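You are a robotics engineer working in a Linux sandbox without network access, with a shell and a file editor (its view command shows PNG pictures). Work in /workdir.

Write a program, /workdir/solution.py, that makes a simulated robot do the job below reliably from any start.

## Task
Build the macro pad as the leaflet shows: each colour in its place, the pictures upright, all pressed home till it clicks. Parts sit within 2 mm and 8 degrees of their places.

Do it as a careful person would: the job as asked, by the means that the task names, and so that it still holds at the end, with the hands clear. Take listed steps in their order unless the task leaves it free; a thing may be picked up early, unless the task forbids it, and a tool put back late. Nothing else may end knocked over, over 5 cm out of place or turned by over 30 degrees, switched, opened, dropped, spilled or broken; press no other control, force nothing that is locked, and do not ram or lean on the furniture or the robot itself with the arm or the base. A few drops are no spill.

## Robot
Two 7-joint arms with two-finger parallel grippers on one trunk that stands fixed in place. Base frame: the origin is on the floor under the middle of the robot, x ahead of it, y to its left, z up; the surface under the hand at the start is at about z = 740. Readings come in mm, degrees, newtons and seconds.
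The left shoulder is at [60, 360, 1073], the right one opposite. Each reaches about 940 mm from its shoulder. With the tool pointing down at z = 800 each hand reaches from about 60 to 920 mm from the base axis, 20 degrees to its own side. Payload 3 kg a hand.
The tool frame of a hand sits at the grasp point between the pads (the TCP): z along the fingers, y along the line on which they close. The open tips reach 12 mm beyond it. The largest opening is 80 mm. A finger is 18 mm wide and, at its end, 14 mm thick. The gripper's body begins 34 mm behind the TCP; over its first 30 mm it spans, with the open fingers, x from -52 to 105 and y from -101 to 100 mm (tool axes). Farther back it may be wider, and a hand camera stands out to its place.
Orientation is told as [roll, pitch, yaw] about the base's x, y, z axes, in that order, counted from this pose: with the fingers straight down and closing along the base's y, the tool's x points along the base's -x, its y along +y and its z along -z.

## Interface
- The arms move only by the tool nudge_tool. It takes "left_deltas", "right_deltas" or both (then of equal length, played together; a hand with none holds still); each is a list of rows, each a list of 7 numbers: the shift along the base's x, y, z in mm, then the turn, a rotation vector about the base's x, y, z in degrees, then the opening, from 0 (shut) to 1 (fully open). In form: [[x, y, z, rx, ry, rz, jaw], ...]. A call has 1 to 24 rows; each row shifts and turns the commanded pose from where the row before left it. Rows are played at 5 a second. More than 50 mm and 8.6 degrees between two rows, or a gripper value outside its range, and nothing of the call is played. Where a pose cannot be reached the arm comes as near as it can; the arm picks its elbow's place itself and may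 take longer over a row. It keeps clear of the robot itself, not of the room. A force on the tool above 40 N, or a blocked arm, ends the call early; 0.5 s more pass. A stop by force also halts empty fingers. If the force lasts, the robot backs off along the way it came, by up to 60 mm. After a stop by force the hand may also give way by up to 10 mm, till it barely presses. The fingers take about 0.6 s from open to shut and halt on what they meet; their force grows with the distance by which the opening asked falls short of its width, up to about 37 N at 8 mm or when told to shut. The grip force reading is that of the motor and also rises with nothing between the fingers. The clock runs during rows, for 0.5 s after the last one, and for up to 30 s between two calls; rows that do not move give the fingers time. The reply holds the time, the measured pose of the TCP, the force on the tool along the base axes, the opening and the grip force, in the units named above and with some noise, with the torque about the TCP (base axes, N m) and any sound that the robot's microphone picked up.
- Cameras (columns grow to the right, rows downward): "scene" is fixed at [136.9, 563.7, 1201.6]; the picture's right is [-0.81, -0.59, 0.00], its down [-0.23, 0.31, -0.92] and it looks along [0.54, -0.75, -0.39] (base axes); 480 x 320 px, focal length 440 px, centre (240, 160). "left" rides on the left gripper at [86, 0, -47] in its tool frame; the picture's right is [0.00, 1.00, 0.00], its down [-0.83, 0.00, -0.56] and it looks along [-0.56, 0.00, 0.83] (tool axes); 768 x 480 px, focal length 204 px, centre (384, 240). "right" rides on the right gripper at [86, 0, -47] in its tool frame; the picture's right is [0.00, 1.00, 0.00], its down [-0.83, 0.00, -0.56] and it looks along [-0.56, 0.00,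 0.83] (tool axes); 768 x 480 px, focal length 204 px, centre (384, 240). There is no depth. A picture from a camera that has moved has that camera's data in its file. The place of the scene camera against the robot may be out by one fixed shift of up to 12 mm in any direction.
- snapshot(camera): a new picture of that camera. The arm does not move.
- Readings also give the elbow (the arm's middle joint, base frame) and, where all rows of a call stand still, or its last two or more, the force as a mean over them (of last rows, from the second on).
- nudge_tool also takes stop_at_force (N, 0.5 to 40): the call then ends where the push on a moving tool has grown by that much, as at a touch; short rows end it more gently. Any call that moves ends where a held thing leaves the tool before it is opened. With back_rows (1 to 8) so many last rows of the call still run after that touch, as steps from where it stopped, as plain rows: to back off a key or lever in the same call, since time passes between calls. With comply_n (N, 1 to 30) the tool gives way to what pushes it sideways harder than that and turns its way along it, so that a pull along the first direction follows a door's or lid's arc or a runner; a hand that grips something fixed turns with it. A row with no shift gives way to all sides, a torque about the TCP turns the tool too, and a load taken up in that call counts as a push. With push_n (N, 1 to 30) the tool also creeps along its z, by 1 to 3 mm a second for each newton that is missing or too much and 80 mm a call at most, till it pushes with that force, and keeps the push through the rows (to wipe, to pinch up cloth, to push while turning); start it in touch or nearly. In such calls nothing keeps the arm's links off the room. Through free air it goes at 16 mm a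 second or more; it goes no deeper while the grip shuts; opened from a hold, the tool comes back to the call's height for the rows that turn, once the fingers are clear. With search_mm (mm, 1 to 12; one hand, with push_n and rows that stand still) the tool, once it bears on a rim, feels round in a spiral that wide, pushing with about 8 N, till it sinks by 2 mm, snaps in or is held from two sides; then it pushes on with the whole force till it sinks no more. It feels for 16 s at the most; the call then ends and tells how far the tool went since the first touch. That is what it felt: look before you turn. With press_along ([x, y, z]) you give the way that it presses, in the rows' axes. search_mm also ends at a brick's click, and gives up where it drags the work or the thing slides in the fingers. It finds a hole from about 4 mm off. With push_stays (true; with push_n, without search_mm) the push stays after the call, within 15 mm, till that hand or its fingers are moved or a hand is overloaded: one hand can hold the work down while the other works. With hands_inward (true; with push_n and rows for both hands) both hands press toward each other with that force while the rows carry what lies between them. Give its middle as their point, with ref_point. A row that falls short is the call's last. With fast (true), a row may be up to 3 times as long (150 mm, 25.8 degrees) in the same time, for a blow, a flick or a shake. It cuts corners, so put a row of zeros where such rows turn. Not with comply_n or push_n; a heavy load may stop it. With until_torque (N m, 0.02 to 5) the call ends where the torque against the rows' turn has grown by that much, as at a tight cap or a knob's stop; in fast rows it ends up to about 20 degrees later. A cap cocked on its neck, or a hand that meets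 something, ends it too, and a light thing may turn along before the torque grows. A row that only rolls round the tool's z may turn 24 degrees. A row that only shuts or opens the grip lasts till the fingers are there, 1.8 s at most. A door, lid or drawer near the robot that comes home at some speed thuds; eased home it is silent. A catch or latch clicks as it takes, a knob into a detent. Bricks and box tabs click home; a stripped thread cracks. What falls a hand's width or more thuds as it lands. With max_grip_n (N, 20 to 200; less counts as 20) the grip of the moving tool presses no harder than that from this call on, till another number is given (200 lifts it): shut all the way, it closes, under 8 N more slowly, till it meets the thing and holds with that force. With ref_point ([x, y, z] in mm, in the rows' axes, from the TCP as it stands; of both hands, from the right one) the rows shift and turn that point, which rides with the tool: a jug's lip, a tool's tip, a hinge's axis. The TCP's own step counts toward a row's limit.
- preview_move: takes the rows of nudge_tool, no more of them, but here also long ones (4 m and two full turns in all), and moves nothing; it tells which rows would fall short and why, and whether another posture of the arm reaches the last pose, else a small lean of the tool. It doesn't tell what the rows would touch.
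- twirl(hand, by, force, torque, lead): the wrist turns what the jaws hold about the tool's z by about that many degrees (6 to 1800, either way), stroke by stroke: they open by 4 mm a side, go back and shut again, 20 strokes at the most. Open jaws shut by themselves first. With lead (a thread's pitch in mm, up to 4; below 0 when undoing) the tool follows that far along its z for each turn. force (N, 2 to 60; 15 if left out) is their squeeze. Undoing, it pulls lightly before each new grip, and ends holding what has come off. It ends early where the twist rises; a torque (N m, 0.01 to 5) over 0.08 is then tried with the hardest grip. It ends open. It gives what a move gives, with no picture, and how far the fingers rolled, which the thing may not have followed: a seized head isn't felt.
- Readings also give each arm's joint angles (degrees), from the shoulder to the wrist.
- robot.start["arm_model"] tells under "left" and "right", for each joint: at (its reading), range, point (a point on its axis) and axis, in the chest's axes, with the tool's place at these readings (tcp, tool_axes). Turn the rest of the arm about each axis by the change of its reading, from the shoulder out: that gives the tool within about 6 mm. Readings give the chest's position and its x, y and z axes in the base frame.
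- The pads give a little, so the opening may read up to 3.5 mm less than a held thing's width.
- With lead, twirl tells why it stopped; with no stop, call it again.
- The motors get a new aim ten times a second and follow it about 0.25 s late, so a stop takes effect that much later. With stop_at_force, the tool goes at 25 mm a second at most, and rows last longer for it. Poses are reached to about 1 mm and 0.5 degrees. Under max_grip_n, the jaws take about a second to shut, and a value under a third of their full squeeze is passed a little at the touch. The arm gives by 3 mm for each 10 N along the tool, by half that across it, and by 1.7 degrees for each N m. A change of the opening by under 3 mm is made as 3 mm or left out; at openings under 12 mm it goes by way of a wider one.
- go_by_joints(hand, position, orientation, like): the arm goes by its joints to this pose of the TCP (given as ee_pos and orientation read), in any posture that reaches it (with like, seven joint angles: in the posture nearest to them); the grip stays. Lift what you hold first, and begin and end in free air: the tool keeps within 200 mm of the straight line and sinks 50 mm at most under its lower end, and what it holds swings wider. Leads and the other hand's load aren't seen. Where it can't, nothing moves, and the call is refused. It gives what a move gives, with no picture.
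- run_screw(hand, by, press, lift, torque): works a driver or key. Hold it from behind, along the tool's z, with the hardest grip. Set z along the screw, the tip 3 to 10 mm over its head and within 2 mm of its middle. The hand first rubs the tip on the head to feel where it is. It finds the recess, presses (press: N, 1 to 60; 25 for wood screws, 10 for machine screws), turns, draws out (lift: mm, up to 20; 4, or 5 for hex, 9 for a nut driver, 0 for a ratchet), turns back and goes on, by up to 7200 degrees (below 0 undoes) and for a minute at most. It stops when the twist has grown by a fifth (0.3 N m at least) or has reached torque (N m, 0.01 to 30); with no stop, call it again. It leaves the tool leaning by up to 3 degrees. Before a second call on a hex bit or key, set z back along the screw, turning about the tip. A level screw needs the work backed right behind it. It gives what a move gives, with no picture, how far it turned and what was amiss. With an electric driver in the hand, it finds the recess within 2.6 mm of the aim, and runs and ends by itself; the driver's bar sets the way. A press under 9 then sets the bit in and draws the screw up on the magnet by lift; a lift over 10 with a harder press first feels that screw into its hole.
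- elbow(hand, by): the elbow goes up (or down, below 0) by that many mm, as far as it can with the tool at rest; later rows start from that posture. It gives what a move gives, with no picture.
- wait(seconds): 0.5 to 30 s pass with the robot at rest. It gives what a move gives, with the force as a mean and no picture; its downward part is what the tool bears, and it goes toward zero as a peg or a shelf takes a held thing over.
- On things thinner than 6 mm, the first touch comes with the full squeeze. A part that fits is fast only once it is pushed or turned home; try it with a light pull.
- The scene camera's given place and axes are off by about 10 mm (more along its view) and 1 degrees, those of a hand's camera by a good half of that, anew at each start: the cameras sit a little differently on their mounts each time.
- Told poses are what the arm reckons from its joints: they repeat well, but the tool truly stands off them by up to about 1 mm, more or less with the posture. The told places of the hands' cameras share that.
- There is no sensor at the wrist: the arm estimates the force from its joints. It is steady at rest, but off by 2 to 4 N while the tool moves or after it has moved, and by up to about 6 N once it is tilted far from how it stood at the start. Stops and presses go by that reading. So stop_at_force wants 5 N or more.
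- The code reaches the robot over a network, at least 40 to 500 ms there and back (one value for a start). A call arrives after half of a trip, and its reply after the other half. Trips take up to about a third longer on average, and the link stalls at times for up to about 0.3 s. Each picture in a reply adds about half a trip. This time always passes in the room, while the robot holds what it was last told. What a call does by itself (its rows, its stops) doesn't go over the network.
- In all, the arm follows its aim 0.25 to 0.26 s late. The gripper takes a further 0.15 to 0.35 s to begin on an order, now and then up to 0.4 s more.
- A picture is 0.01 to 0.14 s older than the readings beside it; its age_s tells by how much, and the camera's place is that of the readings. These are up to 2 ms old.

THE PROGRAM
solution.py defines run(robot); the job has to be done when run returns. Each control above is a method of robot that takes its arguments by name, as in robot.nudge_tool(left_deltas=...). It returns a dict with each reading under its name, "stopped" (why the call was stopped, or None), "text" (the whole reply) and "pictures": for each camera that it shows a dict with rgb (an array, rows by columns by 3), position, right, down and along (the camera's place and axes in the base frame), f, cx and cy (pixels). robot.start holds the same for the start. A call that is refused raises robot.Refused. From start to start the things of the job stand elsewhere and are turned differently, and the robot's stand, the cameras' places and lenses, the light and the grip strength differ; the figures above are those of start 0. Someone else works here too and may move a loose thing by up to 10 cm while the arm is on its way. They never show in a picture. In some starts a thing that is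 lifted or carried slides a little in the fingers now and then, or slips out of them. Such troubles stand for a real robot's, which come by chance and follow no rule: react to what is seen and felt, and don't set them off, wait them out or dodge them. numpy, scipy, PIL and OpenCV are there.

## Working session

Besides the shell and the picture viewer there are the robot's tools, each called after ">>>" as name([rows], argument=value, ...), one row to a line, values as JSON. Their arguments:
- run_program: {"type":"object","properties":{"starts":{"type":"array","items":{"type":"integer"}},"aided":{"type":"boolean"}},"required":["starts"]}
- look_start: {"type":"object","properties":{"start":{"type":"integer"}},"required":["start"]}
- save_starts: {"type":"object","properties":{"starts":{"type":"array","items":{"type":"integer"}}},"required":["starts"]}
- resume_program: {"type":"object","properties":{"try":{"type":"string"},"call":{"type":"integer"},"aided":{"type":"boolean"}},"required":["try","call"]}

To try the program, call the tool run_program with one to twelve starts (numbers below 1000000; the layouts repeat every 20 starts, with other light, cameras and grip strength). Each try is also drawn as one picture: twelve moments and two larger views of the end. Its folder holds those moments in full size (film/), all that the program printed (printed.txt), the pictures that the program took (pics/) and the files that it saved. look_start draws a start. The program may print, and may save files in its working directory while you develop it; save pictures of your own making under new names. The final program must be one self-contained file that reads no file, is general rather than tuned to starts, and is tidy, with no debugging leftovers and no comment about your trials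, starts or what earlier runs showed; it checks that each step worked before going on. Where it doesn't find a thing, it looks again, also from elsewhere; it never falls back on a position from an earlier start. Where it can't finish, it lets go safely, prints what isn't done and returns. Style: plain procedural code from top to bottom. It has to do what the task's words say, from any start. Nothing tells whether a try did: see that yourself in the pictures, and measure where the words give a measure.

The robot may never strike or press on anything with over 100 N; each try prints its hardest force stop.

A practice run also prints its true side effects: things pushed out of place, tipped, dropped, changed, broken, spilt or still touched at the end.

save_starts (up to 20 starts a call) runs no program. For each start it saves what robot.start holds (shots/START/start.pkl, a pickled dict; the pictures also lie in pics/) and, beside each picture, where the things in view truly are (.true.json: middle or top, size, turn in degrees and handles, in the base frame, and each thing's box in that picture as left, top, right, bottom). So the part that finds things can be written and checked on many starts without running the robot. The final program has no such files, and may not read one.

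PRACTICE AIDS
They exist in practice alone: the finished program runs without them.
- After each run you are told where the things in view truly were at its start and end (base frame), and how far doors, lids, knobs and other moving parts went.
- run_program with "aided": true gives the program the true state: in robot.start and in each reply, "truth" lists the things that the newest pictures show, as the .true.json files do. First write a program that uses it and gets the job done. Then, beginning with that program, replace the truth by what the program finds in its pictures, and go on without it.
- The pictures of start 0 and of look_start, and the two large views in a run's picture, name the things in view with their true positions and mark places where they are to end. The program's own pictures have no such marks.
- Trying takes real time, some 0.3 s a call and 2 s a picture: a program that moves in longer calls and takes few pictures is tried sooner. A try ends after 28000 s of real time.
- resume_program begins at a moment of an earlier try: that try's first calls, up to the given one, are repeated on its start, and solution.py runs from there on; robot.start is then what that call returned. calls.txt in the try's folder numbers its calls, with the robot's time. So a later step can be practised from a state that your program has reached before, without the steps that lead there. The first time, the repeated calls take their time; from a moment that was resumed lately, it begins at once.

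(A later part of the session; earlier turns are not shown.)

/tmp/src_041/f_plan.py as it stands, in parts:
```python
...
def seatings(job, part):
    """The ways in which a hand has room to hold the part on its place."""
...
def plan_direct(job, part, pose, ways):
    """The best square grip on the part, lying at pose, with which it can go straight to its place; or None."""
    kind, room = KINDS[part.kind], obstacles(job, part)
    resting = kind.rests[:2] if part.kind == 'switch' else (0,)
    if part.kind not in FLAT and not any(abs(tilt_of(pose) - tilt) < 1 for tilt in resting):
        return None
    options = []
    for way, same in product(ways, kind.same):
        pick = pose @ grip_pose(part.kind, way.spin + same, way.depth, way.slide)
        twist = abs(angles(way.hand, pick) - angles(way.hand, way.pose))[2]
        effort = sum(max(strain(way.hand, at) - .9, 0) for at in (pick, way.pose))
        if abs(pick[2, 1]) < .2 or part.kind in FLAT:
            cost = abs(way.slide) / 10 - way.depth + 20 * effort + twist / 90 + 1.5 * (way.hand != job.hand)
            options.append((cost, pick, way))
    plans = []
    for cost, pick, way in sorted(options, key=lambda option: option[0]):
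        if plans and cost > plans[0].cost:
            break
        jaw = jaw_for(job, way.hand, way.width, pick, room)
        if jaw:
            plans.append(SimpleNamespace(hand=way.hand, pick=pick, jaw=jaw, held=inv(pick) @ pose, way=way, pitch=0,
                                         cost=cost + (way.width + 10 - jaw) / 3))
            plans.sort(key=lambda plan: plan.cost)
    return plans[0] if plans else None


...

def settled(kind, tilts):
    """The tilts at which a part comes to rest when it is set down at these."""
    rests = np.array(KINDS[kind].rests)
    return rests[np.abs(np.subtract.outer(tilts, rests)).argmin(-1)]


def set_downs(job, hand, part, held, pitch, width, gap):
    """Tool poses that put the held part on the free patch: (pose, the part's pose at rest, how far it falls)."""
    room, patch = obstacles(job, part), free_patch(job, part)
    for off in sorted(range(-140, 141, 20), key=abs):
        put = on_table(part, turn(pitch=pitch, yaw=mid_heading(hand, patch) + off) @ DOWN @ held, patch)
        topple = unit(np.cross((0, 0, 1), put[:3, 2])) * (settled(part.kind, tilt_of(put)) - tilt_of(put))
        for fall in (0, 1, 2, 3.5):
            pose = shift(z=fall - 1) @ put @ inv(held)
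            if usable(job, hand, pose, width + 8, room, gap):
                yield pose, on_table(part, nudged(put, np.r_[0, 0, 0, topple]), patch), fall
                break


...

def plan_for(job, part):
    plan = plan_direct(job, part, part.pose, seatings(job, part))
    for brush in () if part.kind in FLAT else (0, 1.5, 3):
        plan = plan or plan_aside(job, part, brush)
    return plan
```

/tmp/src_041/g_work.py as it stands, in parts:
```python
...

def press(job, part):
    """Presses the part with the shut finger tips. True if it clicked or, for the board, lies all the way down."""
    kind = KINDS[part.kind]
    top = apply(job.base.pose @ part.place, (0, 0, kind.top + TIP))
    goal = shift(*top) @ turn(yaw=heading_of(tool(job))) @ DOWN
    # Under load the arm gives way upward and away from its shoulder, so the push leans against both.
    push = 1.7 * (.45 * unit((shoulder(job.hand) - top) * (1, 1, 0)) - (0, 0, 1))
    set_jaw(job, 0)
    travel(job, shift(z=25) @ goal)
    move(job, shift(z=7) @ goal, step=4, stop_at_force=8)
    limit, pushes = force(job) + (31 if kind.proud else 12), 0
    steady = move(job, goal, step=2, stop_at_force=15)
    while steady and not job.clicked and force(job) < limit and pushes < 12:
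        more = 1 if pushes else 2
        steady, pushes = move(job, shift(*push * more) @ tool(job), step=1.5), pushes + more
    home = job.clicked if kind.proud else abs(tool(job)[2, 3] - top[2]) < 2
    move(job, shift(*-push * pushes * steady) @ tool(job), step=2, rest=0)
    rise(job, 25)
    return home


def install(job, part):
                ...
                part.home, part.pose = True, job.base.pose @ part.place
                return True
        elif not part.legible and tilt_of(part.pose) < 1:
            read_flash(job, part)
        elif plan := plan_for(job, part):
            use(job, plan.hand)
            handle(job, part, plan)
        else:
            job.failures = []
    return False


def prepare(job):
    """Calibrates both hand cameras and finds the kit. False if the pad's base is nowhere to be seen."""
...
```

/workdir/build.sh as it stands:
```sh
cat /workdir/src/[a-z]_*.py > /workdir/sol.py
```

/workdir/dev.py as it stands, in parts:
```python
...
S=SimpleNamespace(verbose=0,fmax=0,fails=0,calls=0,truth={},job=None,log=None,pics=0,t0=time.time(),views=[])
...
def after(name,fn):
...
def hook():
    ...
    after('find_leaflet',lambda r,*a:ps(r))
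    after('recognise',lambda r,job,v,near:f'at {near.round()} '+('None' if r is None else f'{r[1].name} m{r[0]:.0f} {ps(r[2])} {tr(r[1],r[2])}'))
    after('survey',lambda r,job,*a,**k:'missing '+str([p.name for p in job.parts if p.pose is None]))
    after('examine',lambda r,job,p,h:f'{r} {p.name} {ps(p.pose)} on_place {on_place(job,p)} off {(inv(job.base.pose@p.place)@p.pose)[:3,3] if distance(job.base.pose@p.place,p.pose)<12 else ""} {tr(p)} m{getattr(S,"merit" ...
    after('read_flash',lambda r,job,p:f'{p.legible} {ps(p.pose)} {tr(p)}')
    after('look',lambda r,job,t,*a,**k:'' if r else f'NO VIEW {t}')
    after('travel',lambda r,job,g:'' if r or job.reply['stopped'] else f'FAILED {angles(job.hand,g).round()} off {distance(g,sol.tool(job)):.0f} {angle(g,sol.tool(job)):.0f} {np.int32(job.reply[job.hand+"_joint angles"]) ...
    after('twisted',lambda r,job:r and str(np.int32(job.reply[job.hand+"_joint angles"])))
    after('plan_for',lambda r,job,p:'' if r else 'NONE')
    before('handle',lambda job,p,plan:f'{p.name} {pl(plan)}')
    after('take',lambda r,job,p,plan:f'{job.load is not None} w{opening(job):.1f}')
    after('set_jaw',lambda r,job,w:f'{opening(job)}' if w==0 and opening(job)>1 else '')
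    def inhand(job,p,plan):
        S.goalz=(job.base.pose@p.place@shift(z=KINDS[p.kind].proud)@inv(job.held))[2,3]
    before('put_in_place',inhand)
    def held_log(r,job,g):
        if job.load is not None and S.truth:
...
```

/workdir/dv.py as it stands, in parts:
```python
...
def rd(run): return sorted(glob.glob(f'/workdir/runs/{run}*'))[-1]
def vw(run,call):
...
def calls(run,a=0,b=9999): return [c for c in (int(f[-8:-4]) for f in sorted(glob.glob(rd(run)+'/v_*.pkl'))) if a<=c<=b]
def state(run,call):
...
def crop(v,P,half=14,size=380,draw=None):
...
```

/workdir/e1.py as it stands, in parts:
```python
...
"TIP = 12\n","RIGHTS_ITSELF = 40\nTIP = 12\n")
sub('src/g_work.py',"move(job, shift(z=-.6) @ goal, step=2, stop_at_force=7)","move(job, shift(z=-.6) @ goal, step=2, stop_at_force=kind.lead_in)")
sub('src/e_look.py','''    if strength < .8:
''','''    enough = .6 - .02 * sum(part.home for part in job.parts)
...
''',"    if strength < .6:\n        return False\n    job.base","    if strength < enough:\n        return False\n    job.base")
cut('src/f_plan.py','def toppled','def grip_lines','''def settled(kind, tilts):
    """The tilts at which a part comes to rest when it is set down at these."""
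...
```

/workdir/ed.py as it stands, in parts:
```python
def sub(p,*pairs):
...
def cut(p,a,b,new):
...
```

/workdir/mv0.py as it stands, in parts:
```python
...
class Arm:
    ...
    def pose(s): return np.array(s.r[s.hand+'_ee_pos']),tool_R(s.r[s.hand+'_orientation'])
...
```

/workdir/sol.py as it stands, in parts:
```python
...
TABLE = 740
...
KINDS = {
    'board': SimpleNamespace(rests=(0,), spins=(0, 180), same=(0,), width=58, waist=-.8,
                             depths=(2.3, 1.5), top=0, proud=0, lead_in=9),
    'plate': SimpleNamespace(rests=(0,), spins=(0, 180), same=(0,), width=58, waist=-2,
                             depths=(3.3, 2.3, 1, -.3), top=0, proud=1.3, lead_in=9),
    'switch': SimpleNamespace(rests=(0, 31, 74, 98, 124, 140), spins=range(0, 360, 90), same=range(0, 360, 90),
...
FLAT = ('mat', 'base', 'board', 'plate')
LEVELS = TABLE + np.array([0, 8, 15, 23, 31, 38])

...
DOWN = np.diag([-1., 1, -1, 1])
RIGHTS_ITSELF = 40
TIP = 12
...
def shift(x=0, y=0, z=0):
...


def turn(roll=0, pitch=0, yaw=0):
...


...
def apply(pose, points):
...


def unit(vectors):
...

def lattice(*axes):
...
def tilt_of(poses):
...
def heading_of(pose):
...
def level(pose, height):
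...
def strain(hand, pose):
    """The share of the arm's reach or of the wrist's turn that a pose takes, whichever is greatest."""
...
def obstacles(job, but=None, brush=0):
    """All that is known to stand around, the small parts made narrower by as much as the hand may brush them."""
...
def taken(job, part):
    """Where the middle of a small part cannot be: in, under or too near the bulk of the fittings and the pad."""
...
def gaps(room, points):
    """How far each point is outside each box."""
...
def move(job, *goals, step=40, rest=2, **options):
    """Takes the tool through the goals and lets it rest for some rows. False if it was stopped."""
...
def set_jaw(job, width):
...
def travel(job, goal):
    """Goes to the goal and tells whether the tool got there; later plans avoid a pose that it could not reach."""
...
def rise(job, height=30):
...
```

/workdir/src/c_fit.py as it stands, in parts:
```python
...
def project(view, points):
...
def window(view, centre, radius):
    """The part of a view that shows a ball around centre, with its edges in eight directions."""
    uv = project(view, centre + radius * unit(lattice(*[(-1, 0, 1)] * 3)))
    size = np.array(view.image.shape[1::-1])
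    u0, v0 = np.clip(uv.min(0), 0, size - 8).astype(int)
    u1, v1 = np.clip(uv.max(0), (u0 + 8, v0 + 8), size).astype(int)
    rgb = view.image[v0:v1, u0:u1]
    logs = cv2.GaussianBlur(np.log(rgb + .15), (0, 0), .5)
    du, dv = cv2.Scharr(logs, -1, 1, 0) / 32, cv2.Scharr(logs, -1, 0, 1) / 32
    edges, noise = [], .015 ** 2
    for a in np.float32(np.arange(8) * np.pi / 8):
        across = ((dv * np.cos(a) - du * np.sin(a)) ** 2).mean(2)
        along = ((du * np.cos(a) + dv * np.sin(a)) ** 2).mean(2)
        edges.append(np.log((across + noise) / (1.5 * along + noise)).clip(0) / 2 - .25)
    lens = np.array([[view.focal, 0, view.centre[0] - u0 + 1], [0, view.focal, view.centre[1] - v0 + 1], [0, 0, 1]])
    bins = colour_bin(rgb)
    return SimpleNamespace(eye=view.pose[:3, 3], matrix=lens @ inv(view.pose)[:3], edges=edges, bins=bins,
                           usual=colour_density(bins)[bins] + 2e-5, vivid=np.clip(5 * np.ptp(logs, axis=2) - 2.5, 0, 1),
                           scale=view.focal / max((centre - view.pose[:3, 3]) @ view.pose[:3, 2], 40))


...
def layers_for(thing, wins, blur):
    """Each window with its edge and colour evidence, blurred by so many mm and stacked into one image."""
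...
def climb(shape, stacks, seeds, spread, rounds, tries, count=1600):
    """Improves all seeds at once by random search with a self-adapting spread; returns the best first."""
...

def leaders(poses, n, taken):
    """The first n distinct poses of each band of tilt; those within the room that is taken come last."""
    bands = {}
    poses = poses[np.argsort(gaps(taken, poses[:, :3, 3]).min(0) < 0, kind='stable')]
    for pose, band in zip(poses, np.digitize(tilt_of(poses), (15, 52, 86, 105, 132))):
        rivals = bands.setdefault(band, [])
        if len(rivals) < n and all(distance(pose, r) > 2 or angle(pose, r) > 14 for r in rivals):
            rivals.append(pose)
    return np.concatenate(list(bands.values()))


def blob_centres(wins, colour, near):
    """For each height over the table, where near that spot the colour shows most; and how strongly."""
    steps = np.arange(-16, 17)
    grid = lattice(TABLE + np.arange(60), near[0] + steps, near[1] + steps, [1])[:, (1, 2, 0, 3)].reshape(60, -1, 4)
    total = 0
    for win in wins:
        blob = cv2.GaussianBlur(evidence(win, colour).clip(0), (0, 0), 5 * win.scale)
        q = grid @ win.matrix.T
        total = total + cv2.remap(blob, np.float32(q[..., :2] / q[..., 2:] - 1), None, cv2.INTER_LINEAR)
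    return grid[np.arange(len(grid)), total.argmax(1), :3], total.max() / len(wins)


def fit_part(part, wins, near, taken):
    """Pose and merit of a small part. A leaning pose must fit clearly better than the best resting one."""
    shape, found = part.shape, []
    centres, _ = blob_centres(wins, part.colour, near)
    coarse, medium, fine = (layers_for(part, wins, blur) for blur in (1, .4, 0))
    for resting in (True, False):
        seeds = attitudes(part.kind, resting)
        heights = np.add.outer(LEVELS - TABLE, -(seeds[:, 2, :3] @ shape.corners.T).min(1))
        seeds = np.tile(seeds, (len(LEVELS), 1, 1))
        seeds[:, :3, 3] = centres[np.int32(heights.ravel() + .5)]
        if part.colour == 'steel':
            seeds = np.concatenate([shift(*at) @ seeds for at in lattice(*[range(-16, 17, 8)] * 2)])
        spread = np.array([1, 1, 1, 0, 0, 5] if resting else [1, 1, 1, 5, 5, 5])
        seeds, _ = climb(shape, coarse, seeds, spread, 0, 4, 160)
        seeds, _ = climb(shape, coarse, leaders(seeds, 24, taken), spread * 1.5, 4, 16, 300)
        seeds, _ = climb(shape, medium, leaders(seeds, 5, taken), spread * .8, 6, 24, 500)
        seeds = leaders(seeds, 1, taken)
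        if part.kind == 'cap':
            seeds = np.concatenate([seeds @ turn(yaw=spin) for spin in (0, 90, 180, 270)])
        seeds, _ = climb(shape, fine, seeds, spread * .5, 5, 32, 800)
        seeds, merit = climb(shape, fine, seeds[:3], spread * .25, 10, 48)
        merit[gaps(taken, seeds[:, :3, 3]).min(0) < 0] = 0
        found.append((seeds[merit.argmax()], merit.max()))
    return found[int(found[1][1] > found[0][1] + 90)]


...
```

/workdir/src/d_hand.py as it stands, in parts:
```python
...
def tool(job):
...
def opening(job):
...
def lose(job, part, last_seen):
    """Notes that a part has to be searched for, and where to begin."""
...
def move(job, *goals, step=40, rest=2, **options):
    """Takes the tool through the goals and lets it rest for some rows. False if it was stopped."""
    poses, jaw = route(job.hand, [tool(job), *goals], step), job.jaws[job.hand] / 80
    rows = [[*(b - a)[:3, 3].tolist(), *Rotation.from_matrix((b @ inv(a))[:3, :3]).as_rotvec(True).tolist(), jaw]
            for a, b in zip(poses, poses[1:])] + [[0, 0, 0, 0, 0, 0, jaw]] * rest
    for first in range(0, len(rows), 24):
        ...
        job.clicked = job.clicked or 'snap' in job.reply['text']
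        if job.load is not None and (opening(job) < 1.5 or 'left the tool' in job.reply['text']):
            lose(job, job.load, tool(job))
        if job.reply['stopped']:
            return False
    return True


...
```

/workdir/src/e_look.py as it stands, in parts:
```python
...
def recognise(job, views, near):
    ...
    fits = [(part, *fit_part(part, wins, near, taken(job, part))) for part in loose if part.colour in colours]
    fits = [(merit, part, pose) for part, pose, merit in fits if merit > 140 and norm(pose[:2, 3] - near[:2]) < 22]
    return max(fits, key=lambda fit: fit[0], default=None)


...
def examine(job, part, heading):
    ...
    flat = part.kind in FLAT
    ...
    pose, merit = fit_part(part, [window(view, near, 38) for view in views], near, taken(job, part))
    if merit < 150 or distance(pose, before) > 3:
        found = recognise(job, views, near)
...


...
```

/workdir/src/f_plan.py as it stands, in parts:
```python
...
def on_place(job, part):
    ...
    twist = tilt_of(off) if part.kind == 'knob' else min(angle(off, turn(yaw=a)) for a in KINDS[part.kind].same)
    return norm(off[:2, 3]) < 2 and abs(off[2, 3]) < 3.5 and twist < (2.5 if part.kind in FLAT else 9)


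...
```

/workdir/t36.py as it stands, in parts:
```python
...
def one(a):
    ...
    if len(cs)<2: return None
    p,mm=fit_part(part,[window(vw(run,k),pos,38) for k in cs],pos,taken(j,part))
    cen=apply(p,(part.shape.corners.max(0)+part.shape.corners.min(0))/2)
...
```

View /tmp/a.png

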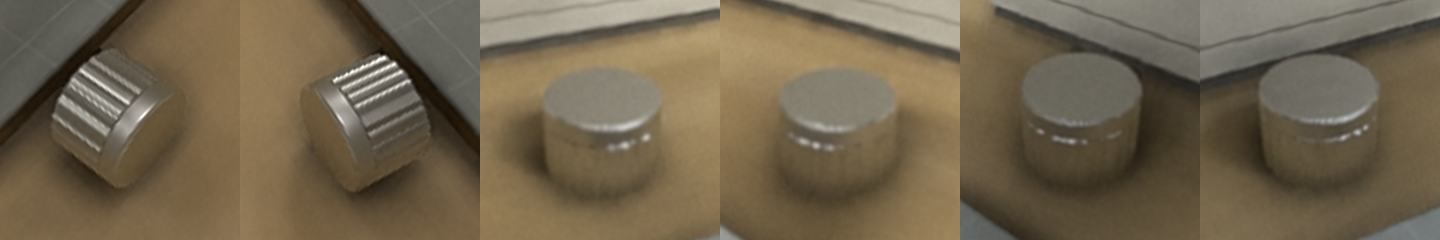

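```bash
cd /workdir && sed -i 's/np.clip(5 \* np.ptp(logs, axis=2) - 2.5, 0, 1)/np.clip(5 * np.ptp(logs, axis=2) - 3.3, 0, 1)/' src/c_fit.py && sh build.sh; cat > t38.py <<'E'
from dv import *
run,c='041_start56',1299
j=state(run,1295); kn=j.parts[-1]; P=np.array([784,157,751.])
vs=[vw(run,k) for k in calls(run,c-6,c)[-2:]]; wins=[window(v,P,38) for v in vs]; fine=layers_for(kn,wins,0)
ims=[]
seeds=np.array([shift(*P)@turn(yaw=a)@turn(pitch=85) for a in range(0,360,10)])
s,m=climb(kn.shape,fine,seeds,np.array([1,1,1,0,0,4])*.5,10,48)
out=[(s[0],m[0])]+[fit_part(kn,wins,P+(-5,0,0),taken(j,kn)) for _ in range(2)]
for T,mm in out:
    print(T[:3,3],T[:3,2].round(2)*10,mm); ims+=[crop(v,P,20,240,apply(T,kn.shape.corners)) for v in vs]
cv2.imwrite('/tmp/a.png',np.hstack(ims)[...,::-1])
E
python3 t38.py
```

```text
[783.4 156.9 750.5] [10.  -0.3  0.9] 388.4330218321113
[778.  159.9 755. ] [ 8.8 -0.  -4.8] 527.3819960654844
[777.9 159.3 754.8] [ 8.8 -0.1 -4.8] 513.8600841129002
```

View /tmp/a.png

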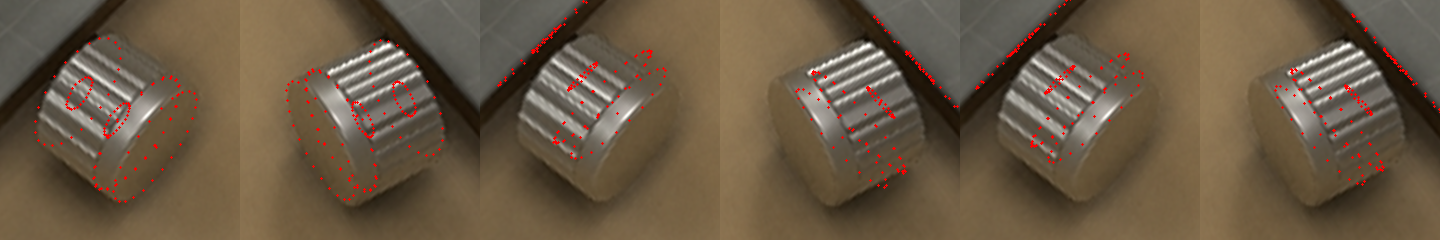

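```bash
cd /workdir && python3 - <<'E'
from ed import *
sub('src/c_fit.py','''        if part.kind == 'cap':
            seeds = np.concatenate([seeds @''','''        if part.pose is not None and not resting:
            seeds = np.concatenate([seeds, [part.pose]])
        if part.kind == 'cap':
            seeds = np.concatenate([seeds @''')
sub('src/e_look.py','''    fits = [(merit, part, pose) for part, pose, merit in fits if merit > 140 and norm(pose[:2, 3] - near[:2]) < 22]
''','''    # On the pad, paint stands out less than on the mat, and the keys are easily taken for the knob.
    paint, steel = (160, 280) if norm(near - job.base.pose[:3, 3]) < 80 else (250, 250)
    fits = [(merit, part, pose) for part, pose, merit in fits
            if merit > (steel if part.kind == 'knob' else paint) and norm(pose[:2, 3] - near[:2]) < 22]
''')
sub('src/f_plan.py','twist < (2.5 if part.kind in FLAT else 9)','twist < (2.5 if part.kind in FLAT else 5)')
sub('src/d_hand.py','''        if job.load is not None and (opening(job) < 1.5 or 'left the tool' in job.reply['text']):
            lose(job, job.load, tool(job))
        if job.reply['stopped']:
            return False
''','''        stopped = job.reply['stopped']
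        if 'left the tool' in job.reply['text']:
            # The fingers may have caught the part again, by its stem or rim; that shows once they have shut.
            job.reply = job.robot.nudge_tool(**{job.hand + '_deltas': [[0, 0, 0, 0, 0, 0, jaw]] * 8})
        if job.load is not None and opening(job) < 1.5:
            lose(job, job.load, tool(job))
        if stopped:
            return False
''')
E
sh build.sh; export OMP_NUM_THREADS=1 OPENBLAS_NUM_THREADS=1; python3 t36.py knob 1;  python3 t34.py > /tmp/o.txt; grep -v None /tmp/o.txt | cut -c1-110; grep -h "left the tool" runs/0[34]*/log.txt | cut -c1-60 | wc -l; grep -h -A1 "left the tool" runs/0[34]*/log.txt | cut -c1-120 | head -30
```

```text
40
035_start44 1125 volume knob old m 419 t 0 new m 429 t 0 true t 0 d [ 0.3 -0.3  1.1]
035_start46 787 volume knob old m 189 t 0 new m 142 t 0 true t 0 d [-0.7  0.3 -2.1]
041_start56 1299 volume knob old m 370 t 85 new m 517 t 119 true t 85 d [-0.4  3.2  4.6]
041_start57 1377 volume knob old m 191 t 0 new m 184 t 0 true t 0 d [ 0.3  0.  -2.8]
041_start57 2446 volume knob old m 340 t 48 new m 199 t 85 true t 49 d [ 1.8  2.7 -5.3]
[-141.   -30.1   -1.5    8.2  147. ]
194
57 1573 [645.  70. 775.] 3 ('volume knob', 379, array([642.,  69., 794.]), 48)
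57 1700 [645.  70. 775.] 3 ('volume knob', 362, array([642.,  69., 793.]), 48)
57 1716 [644.  85. 777.] 16 ('volume knob', 313, array([641.,  69., 794.]), 44)
57 2000 [645.  70. 775.] 3 ('volume knob', 422, array([641.,  69., 794.]), 49)
57 2130 [645.  70. 775.] 3 ('volume knob', 309, array([642.,  69., 794.]), 48)
57 2377 [645.  70. 775.] 3 ('volume knob', 313, array([642.,  69., 793.]), 50)
50 1158 [ 615. -107.  775.] 15 ('orange play keycap', 185, array([ 629., -108.,  779.]), 112)
50 1166 [ 645. -107.  775.] 15 ('volume knob', 282, array([659., -93., 788.]), 93)
50 1380 [ 615. -107.  775.] 15 ('orange play keycap', 213, array([ 629., -108.,  779.]), 112)
50 1392 [ 645. -107.  775.] 15 ('orange play keycap', 185, array([ 629., -108.,  779.]), 112)
50 1487 [ 615. -107.  775.] 15 ('orange play keycap', 207, array([ 629., -108.,  779.]), 112)
50 1515 [ 645. -107.  775.] 15 ('orange play keycap', 233, array([ 629., -108.,  779.]), 112)
50 1620 [ 615. -107.  775.] 15 ('orange play keycap', 167, array([ 629., -108.,  779.]), 112)
50 1636 [ 645. -107.  775.] 15 ('orange play keycap', 295, array([ 629., -108.,  778.]), 112)
56 1043 [645.  80. 775.] 99 ('orange play keycap', 298, array([632.,  68., 780.]), 38)
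56 1047 [645.  50. 775.] 99 ('orange play keycap', 279, array([632.,  67., 780.]), 39)
56 1051 [615.  80. 775.] 99 ('orange play keycap', 165, array([632.,  67., 780.]), 39)
14
 492   817    STOP stopped in row 7 (the held thing left the tool; the commanded pose is now the  [1.9 0.2 0.4] [680.6  
 493   819 put_in_place | err [12.6 -8.7 26.9] yaw -89.0 tilt 6
--
 492   825    STOP stopped in row 6 (the held thing left the tool; the commanded pose is now the  [1.5 0.6 0.9] [679.9  
 493   827 put_in_place | err [  2.9 -20.8  25.1] yaw -90.0 tilt 7
--
 577   971    STOP stopped in row 4 (the held thing left the tool; the commanded pose is now the  [ 2.6 -0.7 -0.8] [751.
 577   973 take True w45.8
--
 220   443    STOP stopped in row 6 ( the held thing left the tool; the commanded pose is now the [-1.8 -0.2 -0.8] [579.
 221   445 put_in_place | err [  7.8 -79.1  27.1] yaw -90.0 tilt 19
--
 501   961    STOP stopped in row 4 ( the held thing left the tool; the commanded pose is now the [-1.4  0.5 -1.1] [488.
 501   962 survey start
--
 792  1493    STOP stopped in row 7 ( the held thing left the tool; the commanded pose is now the [-0.5  1.1 -0.3] [ 657
 793  1495 put_in_place | err [-37.4  27.7  54. ] yaw 58.0 tilt 23
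--
 878  1644    STOP stopped in row 22 : the held thing left the tool; the commanded pose is now th [-0.8  1.6  1. ] [505.
 878  1650 survey start
--
 968  1816    STOP stopped in row 4 ( the held thing left the tool; the commanded pose is now the [-0.6  1.1 -1.8] [426.
 968  1817 take True w19.2
--
 245   513    STOP stopped in row 3 (the held thing left the tool; the commanded pose is now the  [-0.7  1.  -1. ] [493.
 245   515 survey start
--
 742  1386    STOP stopped in row 7 ( the held thing left the tool; the commanded pose is now the [ 0.1 -0.2 -0.5] [451.
 742  1388 survey start
--
```

```bash
cd /workdir && grep -h "press False" runs/0[2-4]*/log.txt | wc -l; grep "press False" runs/0[2-4]*/log.txt | cut -c1-80; grep -h "press True" runs/0[34]*/log.txt | wc -l; grep -h "on_place True" runs/0[34]*/log.txt | grep "examine True" | sed -E 's/.*examine True ([a-z]+ [a-z]+).* m(-?[0-9]+)$/\1 \2/' | sort -k1,2 -k3n | awk '{k=$1" "$2; if(!(k in s)){s[k]=1; print}}'; python3 - <<'E'
from dv import *
for run,c,P in (('035_start46',787,(796.7,-53,749)),('041_start57',1377,(793,231,748))):
    v=vw(run,c); uv=project(v,np.array(P)).astype(int); im=np.log(cv2.GaussianBlur(v.image,(0,0),.5)+.15)[uv[1]-20:uv[1]+20,uv[0]-20:uv[0]+20]
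    print(np.percentile(np.ptp(im,axis=2),[10,50,75,90,99])*100)
E
```

```text
0
198
 253   451 examine True circuit board [580.4 -29.8 766.4] h-90.0 t0 on_place True off [0.5 0.3 0.8] | err [0.4 0.2 0.8] yaw -90.0 tilt 0
 288   508 examine True switch plate [580.5 -29.7 771.4] h-89.6 t0 on_place True off [-0.3 -0.1  0.6] | err [0.5 0.3 1.7] yaw -90.0 tilt 0
 326   573 examine True blue switch [595.1 -43.5 773.2] h0.0 t0 on_place True off [0.  0.  1.2] | err [0.1 0.5 0.2] yaw 90.0 tilt 0
 361   633 examine True purple switch [565.2 -44.2 772.8] h0.7 t0 on_place True off [0.2 0.2 0.8] | err [ 0.2 -0.2 -0.2] yaw 0.0 tilt 0
 542   924 examine True yellow switch [595.6 -13.7 773.4] h90.4 t0 on_place True off [0.4 0.4 1.4] | err [0.6 0.3 0.4] yaw -180.0 tilt 0
 577   986 examine True white switch [565.2 -14.  773.2] h89.6 t0 on_place True off [ 0.3 -0.   1.2] | err [0.2 0.  0.2] yaw -180.0 tilt 0
 611  1041 examine True red switch [594.9  16.1 772.5] h0.3 t0 on_place True off [-0.2  0.1  0.5] | err [-0.1  0.1 -0.5] yaw -89.0 tilt 0
 646  1103 examine True green switch [564.9  16.4 772.8] h89.8 t0 on_place True off [0.1 0.2 0.8] | err [-0.1  0.4 -0.2] yaw 89.0 tilt 0
 680  1163 examine True white bell keycap [595.4 -43.9 783.2] h-89.7 t0 on_place True off [0.3 0.2 0.7] | err [0.4 0.1 0.2] yaw -90.0 tilt 0
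 755  1284 examine True black flash keycap [565.2 -44.2 782.9] h-90.5 t0 on_place True off [ 0.3 -0.2  0.4] | err [ 0.2 -0.2 -0.1] yaw -90.0 tilt 0
 808  1374 examine True teal camera keycap [594.8 -13.4 783.2] h-91.0 t0 on_place True off [-0.5  0.   0.7] | err [-0.2  0.6  0.2] yaw -90.0 tilt 0
 860  1464 examine True pink heart keycap [565.  -14.2 783.1] h-89.4 t0 on_place True off [ 0.2 -0.1  0.6] | err [-0.  -0.2  0.1] yaw -89.0 tilt 0
 898  1536 examine True orange play keycap [595.2  16.1 783.2] h-91.7 t0 on_place True off [0.3 0.5 0.7] | err [0.2 0.1 0.2] yaw -91.0 tilt 0
 952  1633 examine True red microphone keycap [564.9  15.7 783.1] h-90.4 t0 on_place True off [0.3 0.3 0.6] | err [-0.1 -0.3  0.1] yaw -90.0 tilt 0
1325  2183 examine True volume knob [579.9 -76.4 787.2] h-3.9 t0 on_place True off [ 0.2 -0.1  1.7] | err [-0.1 -0.4  1.2] yaw 116.0 tilt 0
black flash 607
blue switch 421
circuit board -250
green switch 290
orange play 224
pink heart 510
purple switch 518
red microphone 474
red switch 163
switch plate -250
teal camera 620
volume knob 389
white bell 686
white switch 592
yellow switch 166
[11.9 14.  35.8 39.  41. ]
[11.  14.1 36.8 39.5 42.2]
```

```bash
cd /workdir && V=2 ./L 041_start56 672 683 | cut -c1-170; python3 - <<'E'
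from ed import *
sub('src/c_fit.py','''        if part.pose is not None and not resting:
''','''        if part.pose is not None and resting == at_rest(part.kind, part.pose):
''','''def leaders(''','''def settled(kind, tilts):
    """The tilts at which a part comes to rest when it is set down at these."""
    rests = np.array(KINDS[kind].rests)
    return rests[np.abs(np.subtract.outer(tilts, rests)).argmin(-1)]


def at_rest(kind, pose):
    return abs(settled(kind, tilt_of(pose)) - tilt_of(pose)) < 1


def leaders(''')
cut('src/f_plan.py','def settled(','def set_downs','')
sub('src/f_plan.py','''    resting = kind.rests[:2] if part.kind == 'switch' else (0,)
    if part.kind not in FLAT and not any(abs(tilt_of(pose) - tilt) < 1 for tilt in resting):
''','''    if part.kind not in FLAT and not (at_rest(part.kind, pose) and tilt_of(pose) < RIGHTS_ITSELF):
''')
sub('src/e_look.py','merit < 150 or','merit < 110 or')
sub('t36.py',"    p,mm=fit_part","    if part.pose is not None and norm(part.pose[:3,3]-pos)>6: part.pose=None\n    p,mm=fit_part")
E
sh build.sh; export OMP_NUM_THREADS=1 OPENBLAS_NUM_THREADS=1; python3 t36.py knob 1; python3 t36.py 'keycap| switch \[' 3
```

```text
041_start56 
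678 fit_flat switch plate [630.7 20.1 770.2] h-90.0 t0 s0.75
678 locate_pad True [630.7 20.1 760.] h-90.0 t0 | err [0.7 0.1 0.] yaw -90.0 tilt 0
678 recognise at [646. 66. 772.] None
678 examine False red switch [645.6 66. 772.] h-90.0 t0 on_place True off [0. -0.1 0.] | err [0.6 -0. -1.] yaw 90.0 tilt 0 m60
682 fit_flat switch plate [630.6 19.6 770.4] h-90.0 t0 s1.21
682 locate_pad True [630.6 19.6 760.] h-90.0 t0 | err [0.6 -0.4 0.] yaw -90.0 tilt 0
682 examine True red switch [645.9 65.4 772.7] h-0.1 t0 on_place True off [0.2 0.3 0.7] | err [0.9 -0.6 -0.3] yaw 90.0 tilt 0 m236
40
035_start44 1125 volume knob old m 419 t 0 new m 429 t 0 true t 0 d [ 0.3 -0.3  1.1]
035_start46 787 volume knob old m 189 t 0 new m 147 t 0 true t 0 d [-0.3  0.1 -2.3]
041_start50 1830 volume knob old m 489 t 0 new m 363 t 180 true t 0 d [-0.5 -0.1 -1.1]
041_start56 1299 volume knob old m 370 t 85 new m 485 t 119 true t 85 d [-1.1  1.6  3.3]
041_start56 1351 volume knob old m 457 t 0 new m 449 t 0 true t 0 d [ 0.3 -0.3  1. ]
041_start57 1377 volume knob old m 191 t 0 new m 189 t 0 true t 0 d [ 0.1  0.1 -2.8]
[-126.   -23.2   -1.5   10.1  115. ]
136
[ -6.  -1.   1.   4. 609.]
```

```bash
cd /workdir && V=2 ./L 041_start50 1826 1831 | grep -v fit_flat | cut -c1-170; cat > t38.py <<'E'
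from dv import *
run,c='041_start50',1830
j=state(run,1766); kn=j.parts[-1]; kn.pose=None
import re
for l in open(rd(run)+'/log.txt'):
    if l.split()[0]==str(c) and 'examine' in l: P=np.array(l.split('[')[1].split(']')[0].split(),float)
vs=[vw(run,k) for k in calls(run,c-6,c)[-2:]]; wins=[window(v,P,38) for v in vs]; fine=layers_for(kn,wins,0)
ims=[]
seeds=np.array([shift(*P)]*4)
s,m=climb(kn.shape,fine,seeds,np.array([1,1,1,0,0,4])*.5,10,48)
out=[(s[0],m[0])]+[fit_part(kn,wins,P,taken(j,kn)) for _ in range(5)]
for T,mm in out:
    print(T[:3,3],T[:3,2].round(2)*10,mm,gaps(taken(j,kn),[T[:3,3]]).min())
for T,mm in out[:3]: ims+=[crop(v,P,24,240,apply(T,kn.shape.corners)) for v in vs]
cv2.imwrite('/tmp/a.png',np.hstack(ims)[...,::-1])
E
python3 t38.py
```

```text
041_start50 
1826 recognise at [644. -48. 775.] volume knob m532 [646.6 -37.8 796.3] h5.0 t0 | err [0.6 0.2 0.3] yaw 27.0 tilt 0
1826 survey missing []
1830 examine True volume knob [646.4 -37.3 796.] h-12.8 t0 on_place False off | err [0.4 0.7 0.] yaw 27.0 tilt 0 m489
1830 handle volume knob left rpy[-0. 0. -73.] at[646.4 -37.3 806.] jaw32 cost-2.9 DIRECT spin30 d4 s0
[646.2 -37.5 795.9] [ 0.  0. 10.] 496.9534912109375 2.8671875
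[646.1 -37.5 795.6] [ 0.  0. 10.] 468.5049133300781 2.5748901
[646.4 -37.4 796.2] [-0. -0. 10.] 481.8688659667969 3.2009888
[646.5 -37.  796.5] [-1.6 -0.8  9.8] 480.5470275878906 3.5422974
[645.8 -37.3 795.7] [ 0.5 -0.1 10. ] 472.4325866699219 2.6953125
[646.2 -37.6 795.9] [-0. -0. 10.] 494.06976318359375 2.8780518
```

View /tmp/a.png

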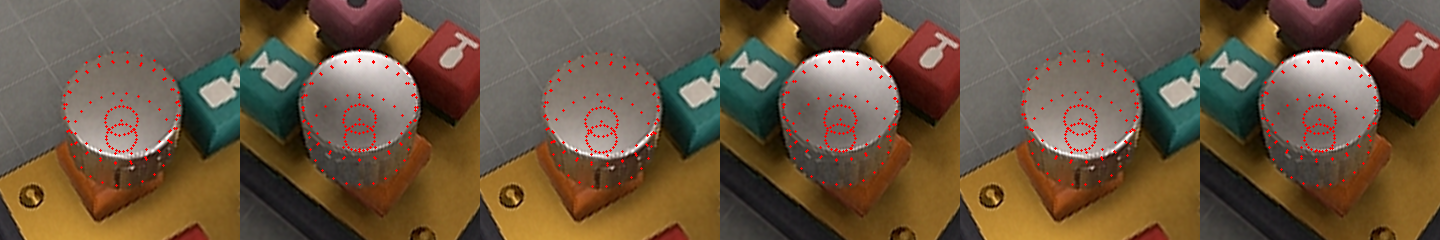

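```bash
cd /workdir && sed -i 's/LEVELS = TABLE + np.array(\[0, 8, 15, 23, 31, 38\])/LEVELS = TABLE + np.array([0, 8, 15, 23, 31, 38, 48])/' src/a_head.py && sed -i 's/grid = lattice(TABLE + np.arange(60), near\[0\] + steps, near\[1\] + steps, \[1\])\[:, (1, 2, 0, 3)\].reshape(60, -1, 4)/grid = lattice(TABLE + np.arange(64), near[0] + steps, near[1] + steps, [1])[:, (1, 2, 0, 3)].reshape(64, -1, 4)/' src/c_fit.py && sh build.sh && grep -n "arange(64)" sol.py | cut -c1-80; python3 - <<'E'
from dv import *
run='041_start54'
cs=calls(run,320,347); print(cs)
cv2.imwrite('/tmp/a.png',np.hstack([crop(vw(run,k),np.array([600,15,770.]),90,400) for k in (cs[-1],cs[-2],cs[3])])[...,::-1])
E
```

```text
440:    grid = lattice(TABLE + np.arange(64), near[0] + steps, near[1] + steps, 
[321, 323, 328, 330, 332, 334, 336, 339, 341, 343, 345, 347]
```

View /tmp/a.png

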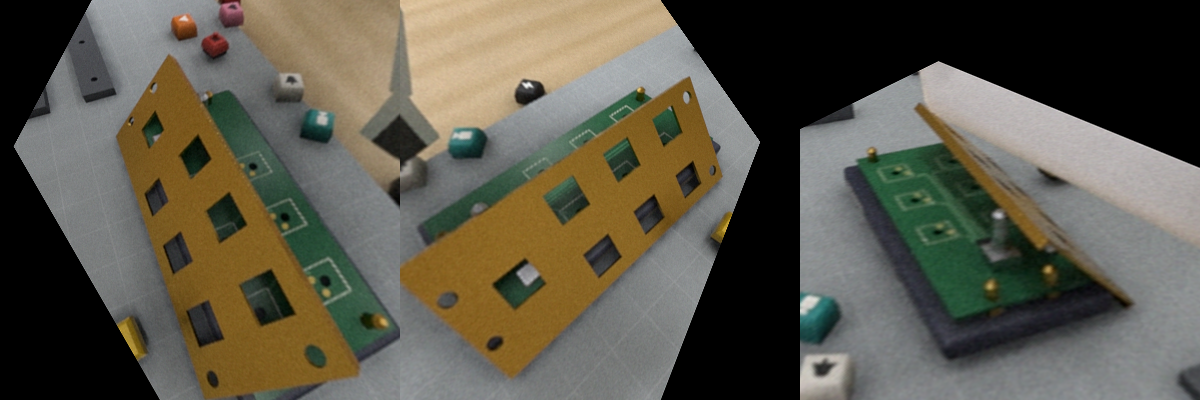

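```bash
cd /workdir && python3 - <<'E'
from ed import *
sub('src/f_plan.py','''def plan_for(job, part):''','''def plan_pull(job, part):
    """The shortest pull, downhill if it leans, after which a board or plate lies clear and can be taken."""
    room, ways = obstacles(job, part), seatings(job, part)
    downhill = unit(part.pose[:3, 2] * (1, 1, 0)) * (tilt_of(part.pose) > 15)
    for length, heading in product(range(25, 106, 20), range(0, 360, 30)):
        way = turn(yaw=heading)[:3, 0]
        lying = shift(*way * length) @ level(part.pose, TABLE + 12)
        clear = gaps(room, apply(lying, lattice(range(-70, 71, 7), range(-30, 31, 6), [0]))).min() > 0
        if clear and way @ downhill >= .7 * norm(downhill) and plan_direct(job, part, lying, ways):
            return way * length
    return 45 * (downhill if downhill.any() else unit((part.pose - job.base.pose)[:3, 3] * (1, 1, 0)))


def plan_for(job, part):''')
sub('src/g_work.py','''def press(job, part):''','''def drag(job, part):
    """Pulls a board or plate that the fingers cannot get around along the ground, by the friction of their tips."""
    pull = plan_pull(job, part)
    headings = heading_of(part.pose) + np.array([-90, 90])
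    spot = apply(part.pose, (0, 15 * np.sign(pull @ part.pose[:3, 1]), 0)) + (0, 0, TIP)
    goal = min((shift(*spot) @ turn(yaw=heading) @ DOWN for heading in headings), key=lambda at: strain(job.hand, at))
    set_jaw(job, 0)
    if travel(job, shift(z=40) @ goal):
        move(job, shift(z=-3) @ goal, step=3, stop_at_force=6)
        move(job, shift(*pull) @ tool(job), step=1.5, push_n=7)
        rise(job, 45)
        part.pose = shift(*pull) @ level(part.pose, TABLE + 12)


def press(job, part):''','''        else:
            job.failures = []
''','''        else:
            job.failures = []
            if part.kind in FLAT:
                drag(job, part)
''')
sub('dev.py',"    after('plan_for',","    after('plan_pull',lambda r,job,p:str(r))\n    after('plan_for',")
E
sh build.sh; cat > patch.py <<'E'
S.calls=343; S.job.hand='left'
S.job.parts[1].pose=shift(607.4,15,771.6)@turn(yaw=-90.4)@turn(roll=-46)
S.job.jaws={'left':0,'right':0}
_drag=sol.drag
def drag_(job,part):
    S.verbose=2; _drag(job,part); S.verbose=0
sol.drag=drag_
del S.job.parts[3:]
E
echo /workdir/runs/041_start54/state_288.pkl > resume.txt; V=2 ./L 041_start54 305 344 | cut -c1-100 | head -8; python3 - <<'E'
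from dv import *
print(vw('041_start54',343).hand)
j=state('041_start54',288); p=j.parts[1]
p.pose=shift(607.4,15,771.6)@turn(yaw=-90.4)@turn(roll=-46); print(p.pose[:3,2]*10)
import time;t=time.time(); print(plan_pull(j,p),time.time()-t)
E
```

```text
041_start54 
305 put_in_place | err [0.1 0.9 1.2] yaw -90.0 tilt 1
305 DROP switch plate
306 survey start
343 fit_flat switch plate [597.8 14.8 751.8] h90.0 t0 s0.17
343 survey missing []
343 plan_for NONE
right
[ 7.2 -0.1  6.9]
[85.  0.  0.] 0.017530202865600586
```

```bash
cd /workdir && sed -i "s/S.job.hand='left'/S.job.hand='right'/" patch.py && cat patch.py | head -2; ls runs | tail -3
```

```text
S.calls=343; S.job.hand='right'
S.job.parts[1].pose=shift(607.4,15,771.6)@turn(yaw=-90.4)@turn(roll=-46)
041_start56
041_start57
041_start58
```

>>> resume_program(try="041_start54", call=343, aided=true)

```text
start 54: the program ran to its end; ended at 1823 s after 441 calls; force stops 29, the hardest at 40 N; side effects: none; picture: runs/042_start54/film.png
truly, at the start (base frame, mm): circuit board middle [553.0, 215.0, 775.0], turned -90.0 degrees; switch plate middle [651.0, 215.0, 761.0], turned -90.0 degrees; volume knob middle [713.0, 153.0, 756.0], turned 122.0 degrees; red switch middle [534.0, -107.0, 757.0], turned 13.0 degrees; orange play keycap middle [544.0, -147.0, 753.0], turned 0.0 degrees; yellow switch middle [649.0, 55.0, 757.0], turned 98.0 degrees; teal camera keycap middle [506.0, -12.0, 753.0], turned -131.0 degrees; blue switch middle [697.0, -241.0, 757.0], turned -48.0 degrees; white bell keycap middle [504.0, -49.0, 753.0], turned 156.0 degrees; green switch middle [673.0, -206.0, 760.0], turned -90.0 degrees; red microphone keycap middle [477.0, -193.0, 745.0], turned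 84.0 degrees; white switch middle [519.0, -232.0, 757.0], turned 121.0 degrees; pink heart keycap middle [499.0, -148.0, 753.0], turned 83.0 degrees; purple switch middle [729.0, -184.0, 749.0], turned -95.0 degrees; black flash keycap middle [481.0, 48.0, 745.0], turned -56.0 degrees; macro pad base middle [580.0, 20.0, 760.0], turned -90.0 degrees
truly, at the end (base frame, mm): circuit board middle [580.0, 21.0, 777.0], turned -90.0 degrees; switch plate middle [619.0, 19.0, 763.0], turned -91.0 degrees; volume knob middle [713.0, 153.0, 756.0], turned 123.0 degrees; red switch middle [534.0, -107.0, 757.0], turned 13.0 degrees; orange play keycap middle [544.0, -147.0, 753.0], turned 0.0 degrees; yellow switch middle [660.0, 57.0, 756.0], turned 98.0 degrees; teal camera keycap middle [506.0, -12.0, 753.0], turned -131.0 degrees; blue switch middle [697.0, -241.0, 757.0], turned -48.0 degrees; white bell keycap middle [504.0, -49.0, 753.0], turned 156.0 degrees; green switch middle [673.0, -206.0, 760.0], turned -90.0 degrees; red microphone keycap middle [477.0, -193.0, 745.0], turned 84.0 degrees; white switch middle [519.0, -232.0, 757.0], turned 121.0 degrees; pink heart keycap middle [499.0, -148.0, 753.0], turned 83.0 degrees; purple switch middle [729.0, -184.0, 749.0], turned -95.0 degrees; black flash keycap middle [481.0, 48.0, 745.0], turned -56.0 degrees; teal t-shirt middle [630.0, 770.0, 742.0], its own corners (two of the hem, then the upper outer ends) [[262.0, 1019.0, 742.0], [263.0, 521.0, 742.0], [812.0, 408.0, 741.0], [811.0, 1133.0, 741.0]], the middle of its top edge [943.0, 770.0, 742.0], 100% lying open
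Not done: switch plate, blue switch
```

```bash
cd /workdir && V=1 ./L 042_start54 343 385 | cut -c1-190; V=2 ./L 042_start54 343 375 | grep -E "^[0-9]+ \." | cut -c1-200
```

```text
042_start54 
343 install ==== switch plate (cpu 3, pics 0)
343 plan_for NONE
347 examine True switch plate [607.2 15. 771.6] h-90.5 t46 on_place False off | err [2.7 -0. 1.1] yaw -90.0 tilt 46 m0
347 plan_for NONE
347 plan_pull [65. 0. 0.]
348 . [543.6 39. 833.8] [-0.1 -0.3 -164.6] F [-1.8 -1.5 -0.2] w 0.1 chest axes: [[1.0, 0.0, 0.0], [0.0, 1.0, 0.0], [0.0, 0.0, 1.0]]
349 . [617.9 15.1 813.] [0.3 0. 179.4] F [-1.6 -0.5 -1.5] w 0.1 chest axes: [[1.0, 0.0, 0.0], [0.0, 1.0, 0.0], [0.0, 0.0, 1.0]]
350 . [618.9 15.1 781.1] [-0.1 0.2 179.4] F [-0.2 0.7 -0.7] w 0.1 stopped in row 14 (right hand): the force on the tool changed by as much as was asked; the commanded
350 STOP stopped in row 14 : touch; the [-0.2 0.7 -0.7] [618.9 15.1 781.1]
351 . [639.3 16. 760.7] [-0.1 0.1 179.4] F [-1.3 -0.3 0.3] w 0.1 stopped in row 17 (right hand): the force on the tool passed its limit at 40 N (the readings are fro
351 STOP stopped in row 17 : the force on the tool passed its limit at 40 N (the readin [-1.3 -0.3 0.3] [639.3 16. 760.7]
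352 . [639.1 16. 764.3] [-0.1 0.2 179.4] F [-0.8 -0.3 -2.5] w 0.1 stops so far: 1, the hardest at 40 N
353 . [639. 16.3 805.6] [-0.1 0.2 179.4] F [-1.1 -0.1 -3.7] w 0.1 stops so far: 1, the hardest at 40 N
357 examine True switch plate [606.3 16.3 771.1] h90.2 t45 on_place False off | err [2.8 1.3 0.6] yaw -90.0 tilt 45 m0
357 plan_for NONE
357 plan_pull [45. 0.9 0.]
358 . [712.6 69.9 814.3] [-0.1 0. 89.6] F [-1. -0.5 -1.] w 0.1 stops so far: 1, the hardest at 40 N
359 . [617. 15.3 812.1] [0.3 -0.1 0.2] F [0.5 0.8 -2.3] w 0.1 stops so far: 1, the hardest at 40 N
360 . [617.6 16.5 782.2] [-0.1 0.2 0.3] F [0.2 -0.9 -0.4] w 0.1 stopped in row 13 (right hand): the force on the tool changed by as much as was asked; the commanded
360 STOP stopped in row 13 : touch; the [0.2 -0.9 -0.4] [617.6 16.5 782.2]
361 . [639.5 17.2 760.8] [0. 0.2 0.5] F [-1.3 -1. 0.5] w 0.1 stopped in row 18 (right hand): the force on the tool passed its limit at 40 N (the readings are fro
361 STOP stopped in row 18 : the force on the tool passed its limit at 40 N (the readin [-1.3 -1. 0.5] [639.5 17.2 760.8]
362 . [639.5 17.6 764.3] [0. 0.2 0.5] F [-0.5 0.1 -1.6] w 0.1 stops so far: 2, the hardest at 40 N
363 . [639.9 17.8 805.5] [0. 0.2 0.5] F [-0.9 -0.1 -2.2] w 0.1 stops so far: 2, the hardest at 40 N
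363 plan_for NONE
367 examine False switch plate [598.4 16.3 740.6] h-90.2 t0 on_place False off | err [-4.6 1.3 -30.2] yaw -90.0 tilt 45 m0
371 examine False switch plate [597.7 17.1 745.2] h-89.8 t0 on_place False off | err [-16.3 1.1 -20.6] yaw -88.0 tilt 25 m0
371 survey start
348 . [543.6 39. 833.8] [-0.1 -0.3 -164.6] F [-1.8 -1.5 -0.2] w 0.1 chest axes: [[1.0, 0.0, 0.0], [0.0, 1.0, 0.0], [0.0, 0.0, 1.0]]
349 . [617.9 15.1 813.] [0.3 0. 179.4] F [-1.6 -0.5 -1.5] w 0.1 chest axes: [[1.0, 0.0, 0.0], [0.0, 1.0, 0.0], [0.0, 0.0, 1.0]]
350 . [618.9 15.1 781.1] [-0.1 0.2 179.4] F [-0.2 0.7 -0.7] w 0.1 stopped in row 14 (right hand): the force on the tool changed by as much as was asked; the commanded
351 . [639.3 16. 760.7] [-0.1 0.1 179.4] F [-1.3 -0.3 0.3] w 0.1 stopped in row 17 (right hand): the force on the tool passed its limit at 40 N (the readings are fro
352 . [639.1 16. 764.3] [-0.1 0.2 179.4] F [-0.8 -0.3 -2.5] w 0.1 stops so far: 1, the hardest at 40 N
353 . [639. 16.3 805.6] [-0.1 0.2 179.4] F [-1.1 -0.1 -3.7] w 0.1 stops so far: 1, the hardest at 40 N
358 . [712.6 69.9 814.3] [-0.1 0. 89.6] F [-1. -0.5 -1.] w 0.1 stops so far: 1, the hardest at 40 N
359 . [617. 15.3 812.1] [0.3 -0.1 0.2] F [0.5 0.8 -2.3] w 0.1 stops so far: 1, the hardest at 40 N
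360 . [617.6 16.5 782.2] [-0.1 0.2 0.3] F [0.2 -0.9 -0.4] w 0.1 stopped in row 13 (right hand): the force on the tool changed by as much as was asked; the commanded
361 . [639.5 17.2 760.8] [0. 0.2 0.5] F [-1.3 -1. 0.5] w 0.1 stopped in row 18 (right hand): the force on the tool passed its limit at 40 N (the readings are fro
362 . [639.5 17.6 764.3] [0. 0.2 0.5] F [-0.5 0.1 -1.6] w 0.1 stops so far: 2, the hardest at 40 N
363 . [639.9 17.8 805.5] [0. 0.2 0.5] F [-0.9 -0.1 -2.2] w 0.1 stops so far: 2, the hardest at 40 N
```

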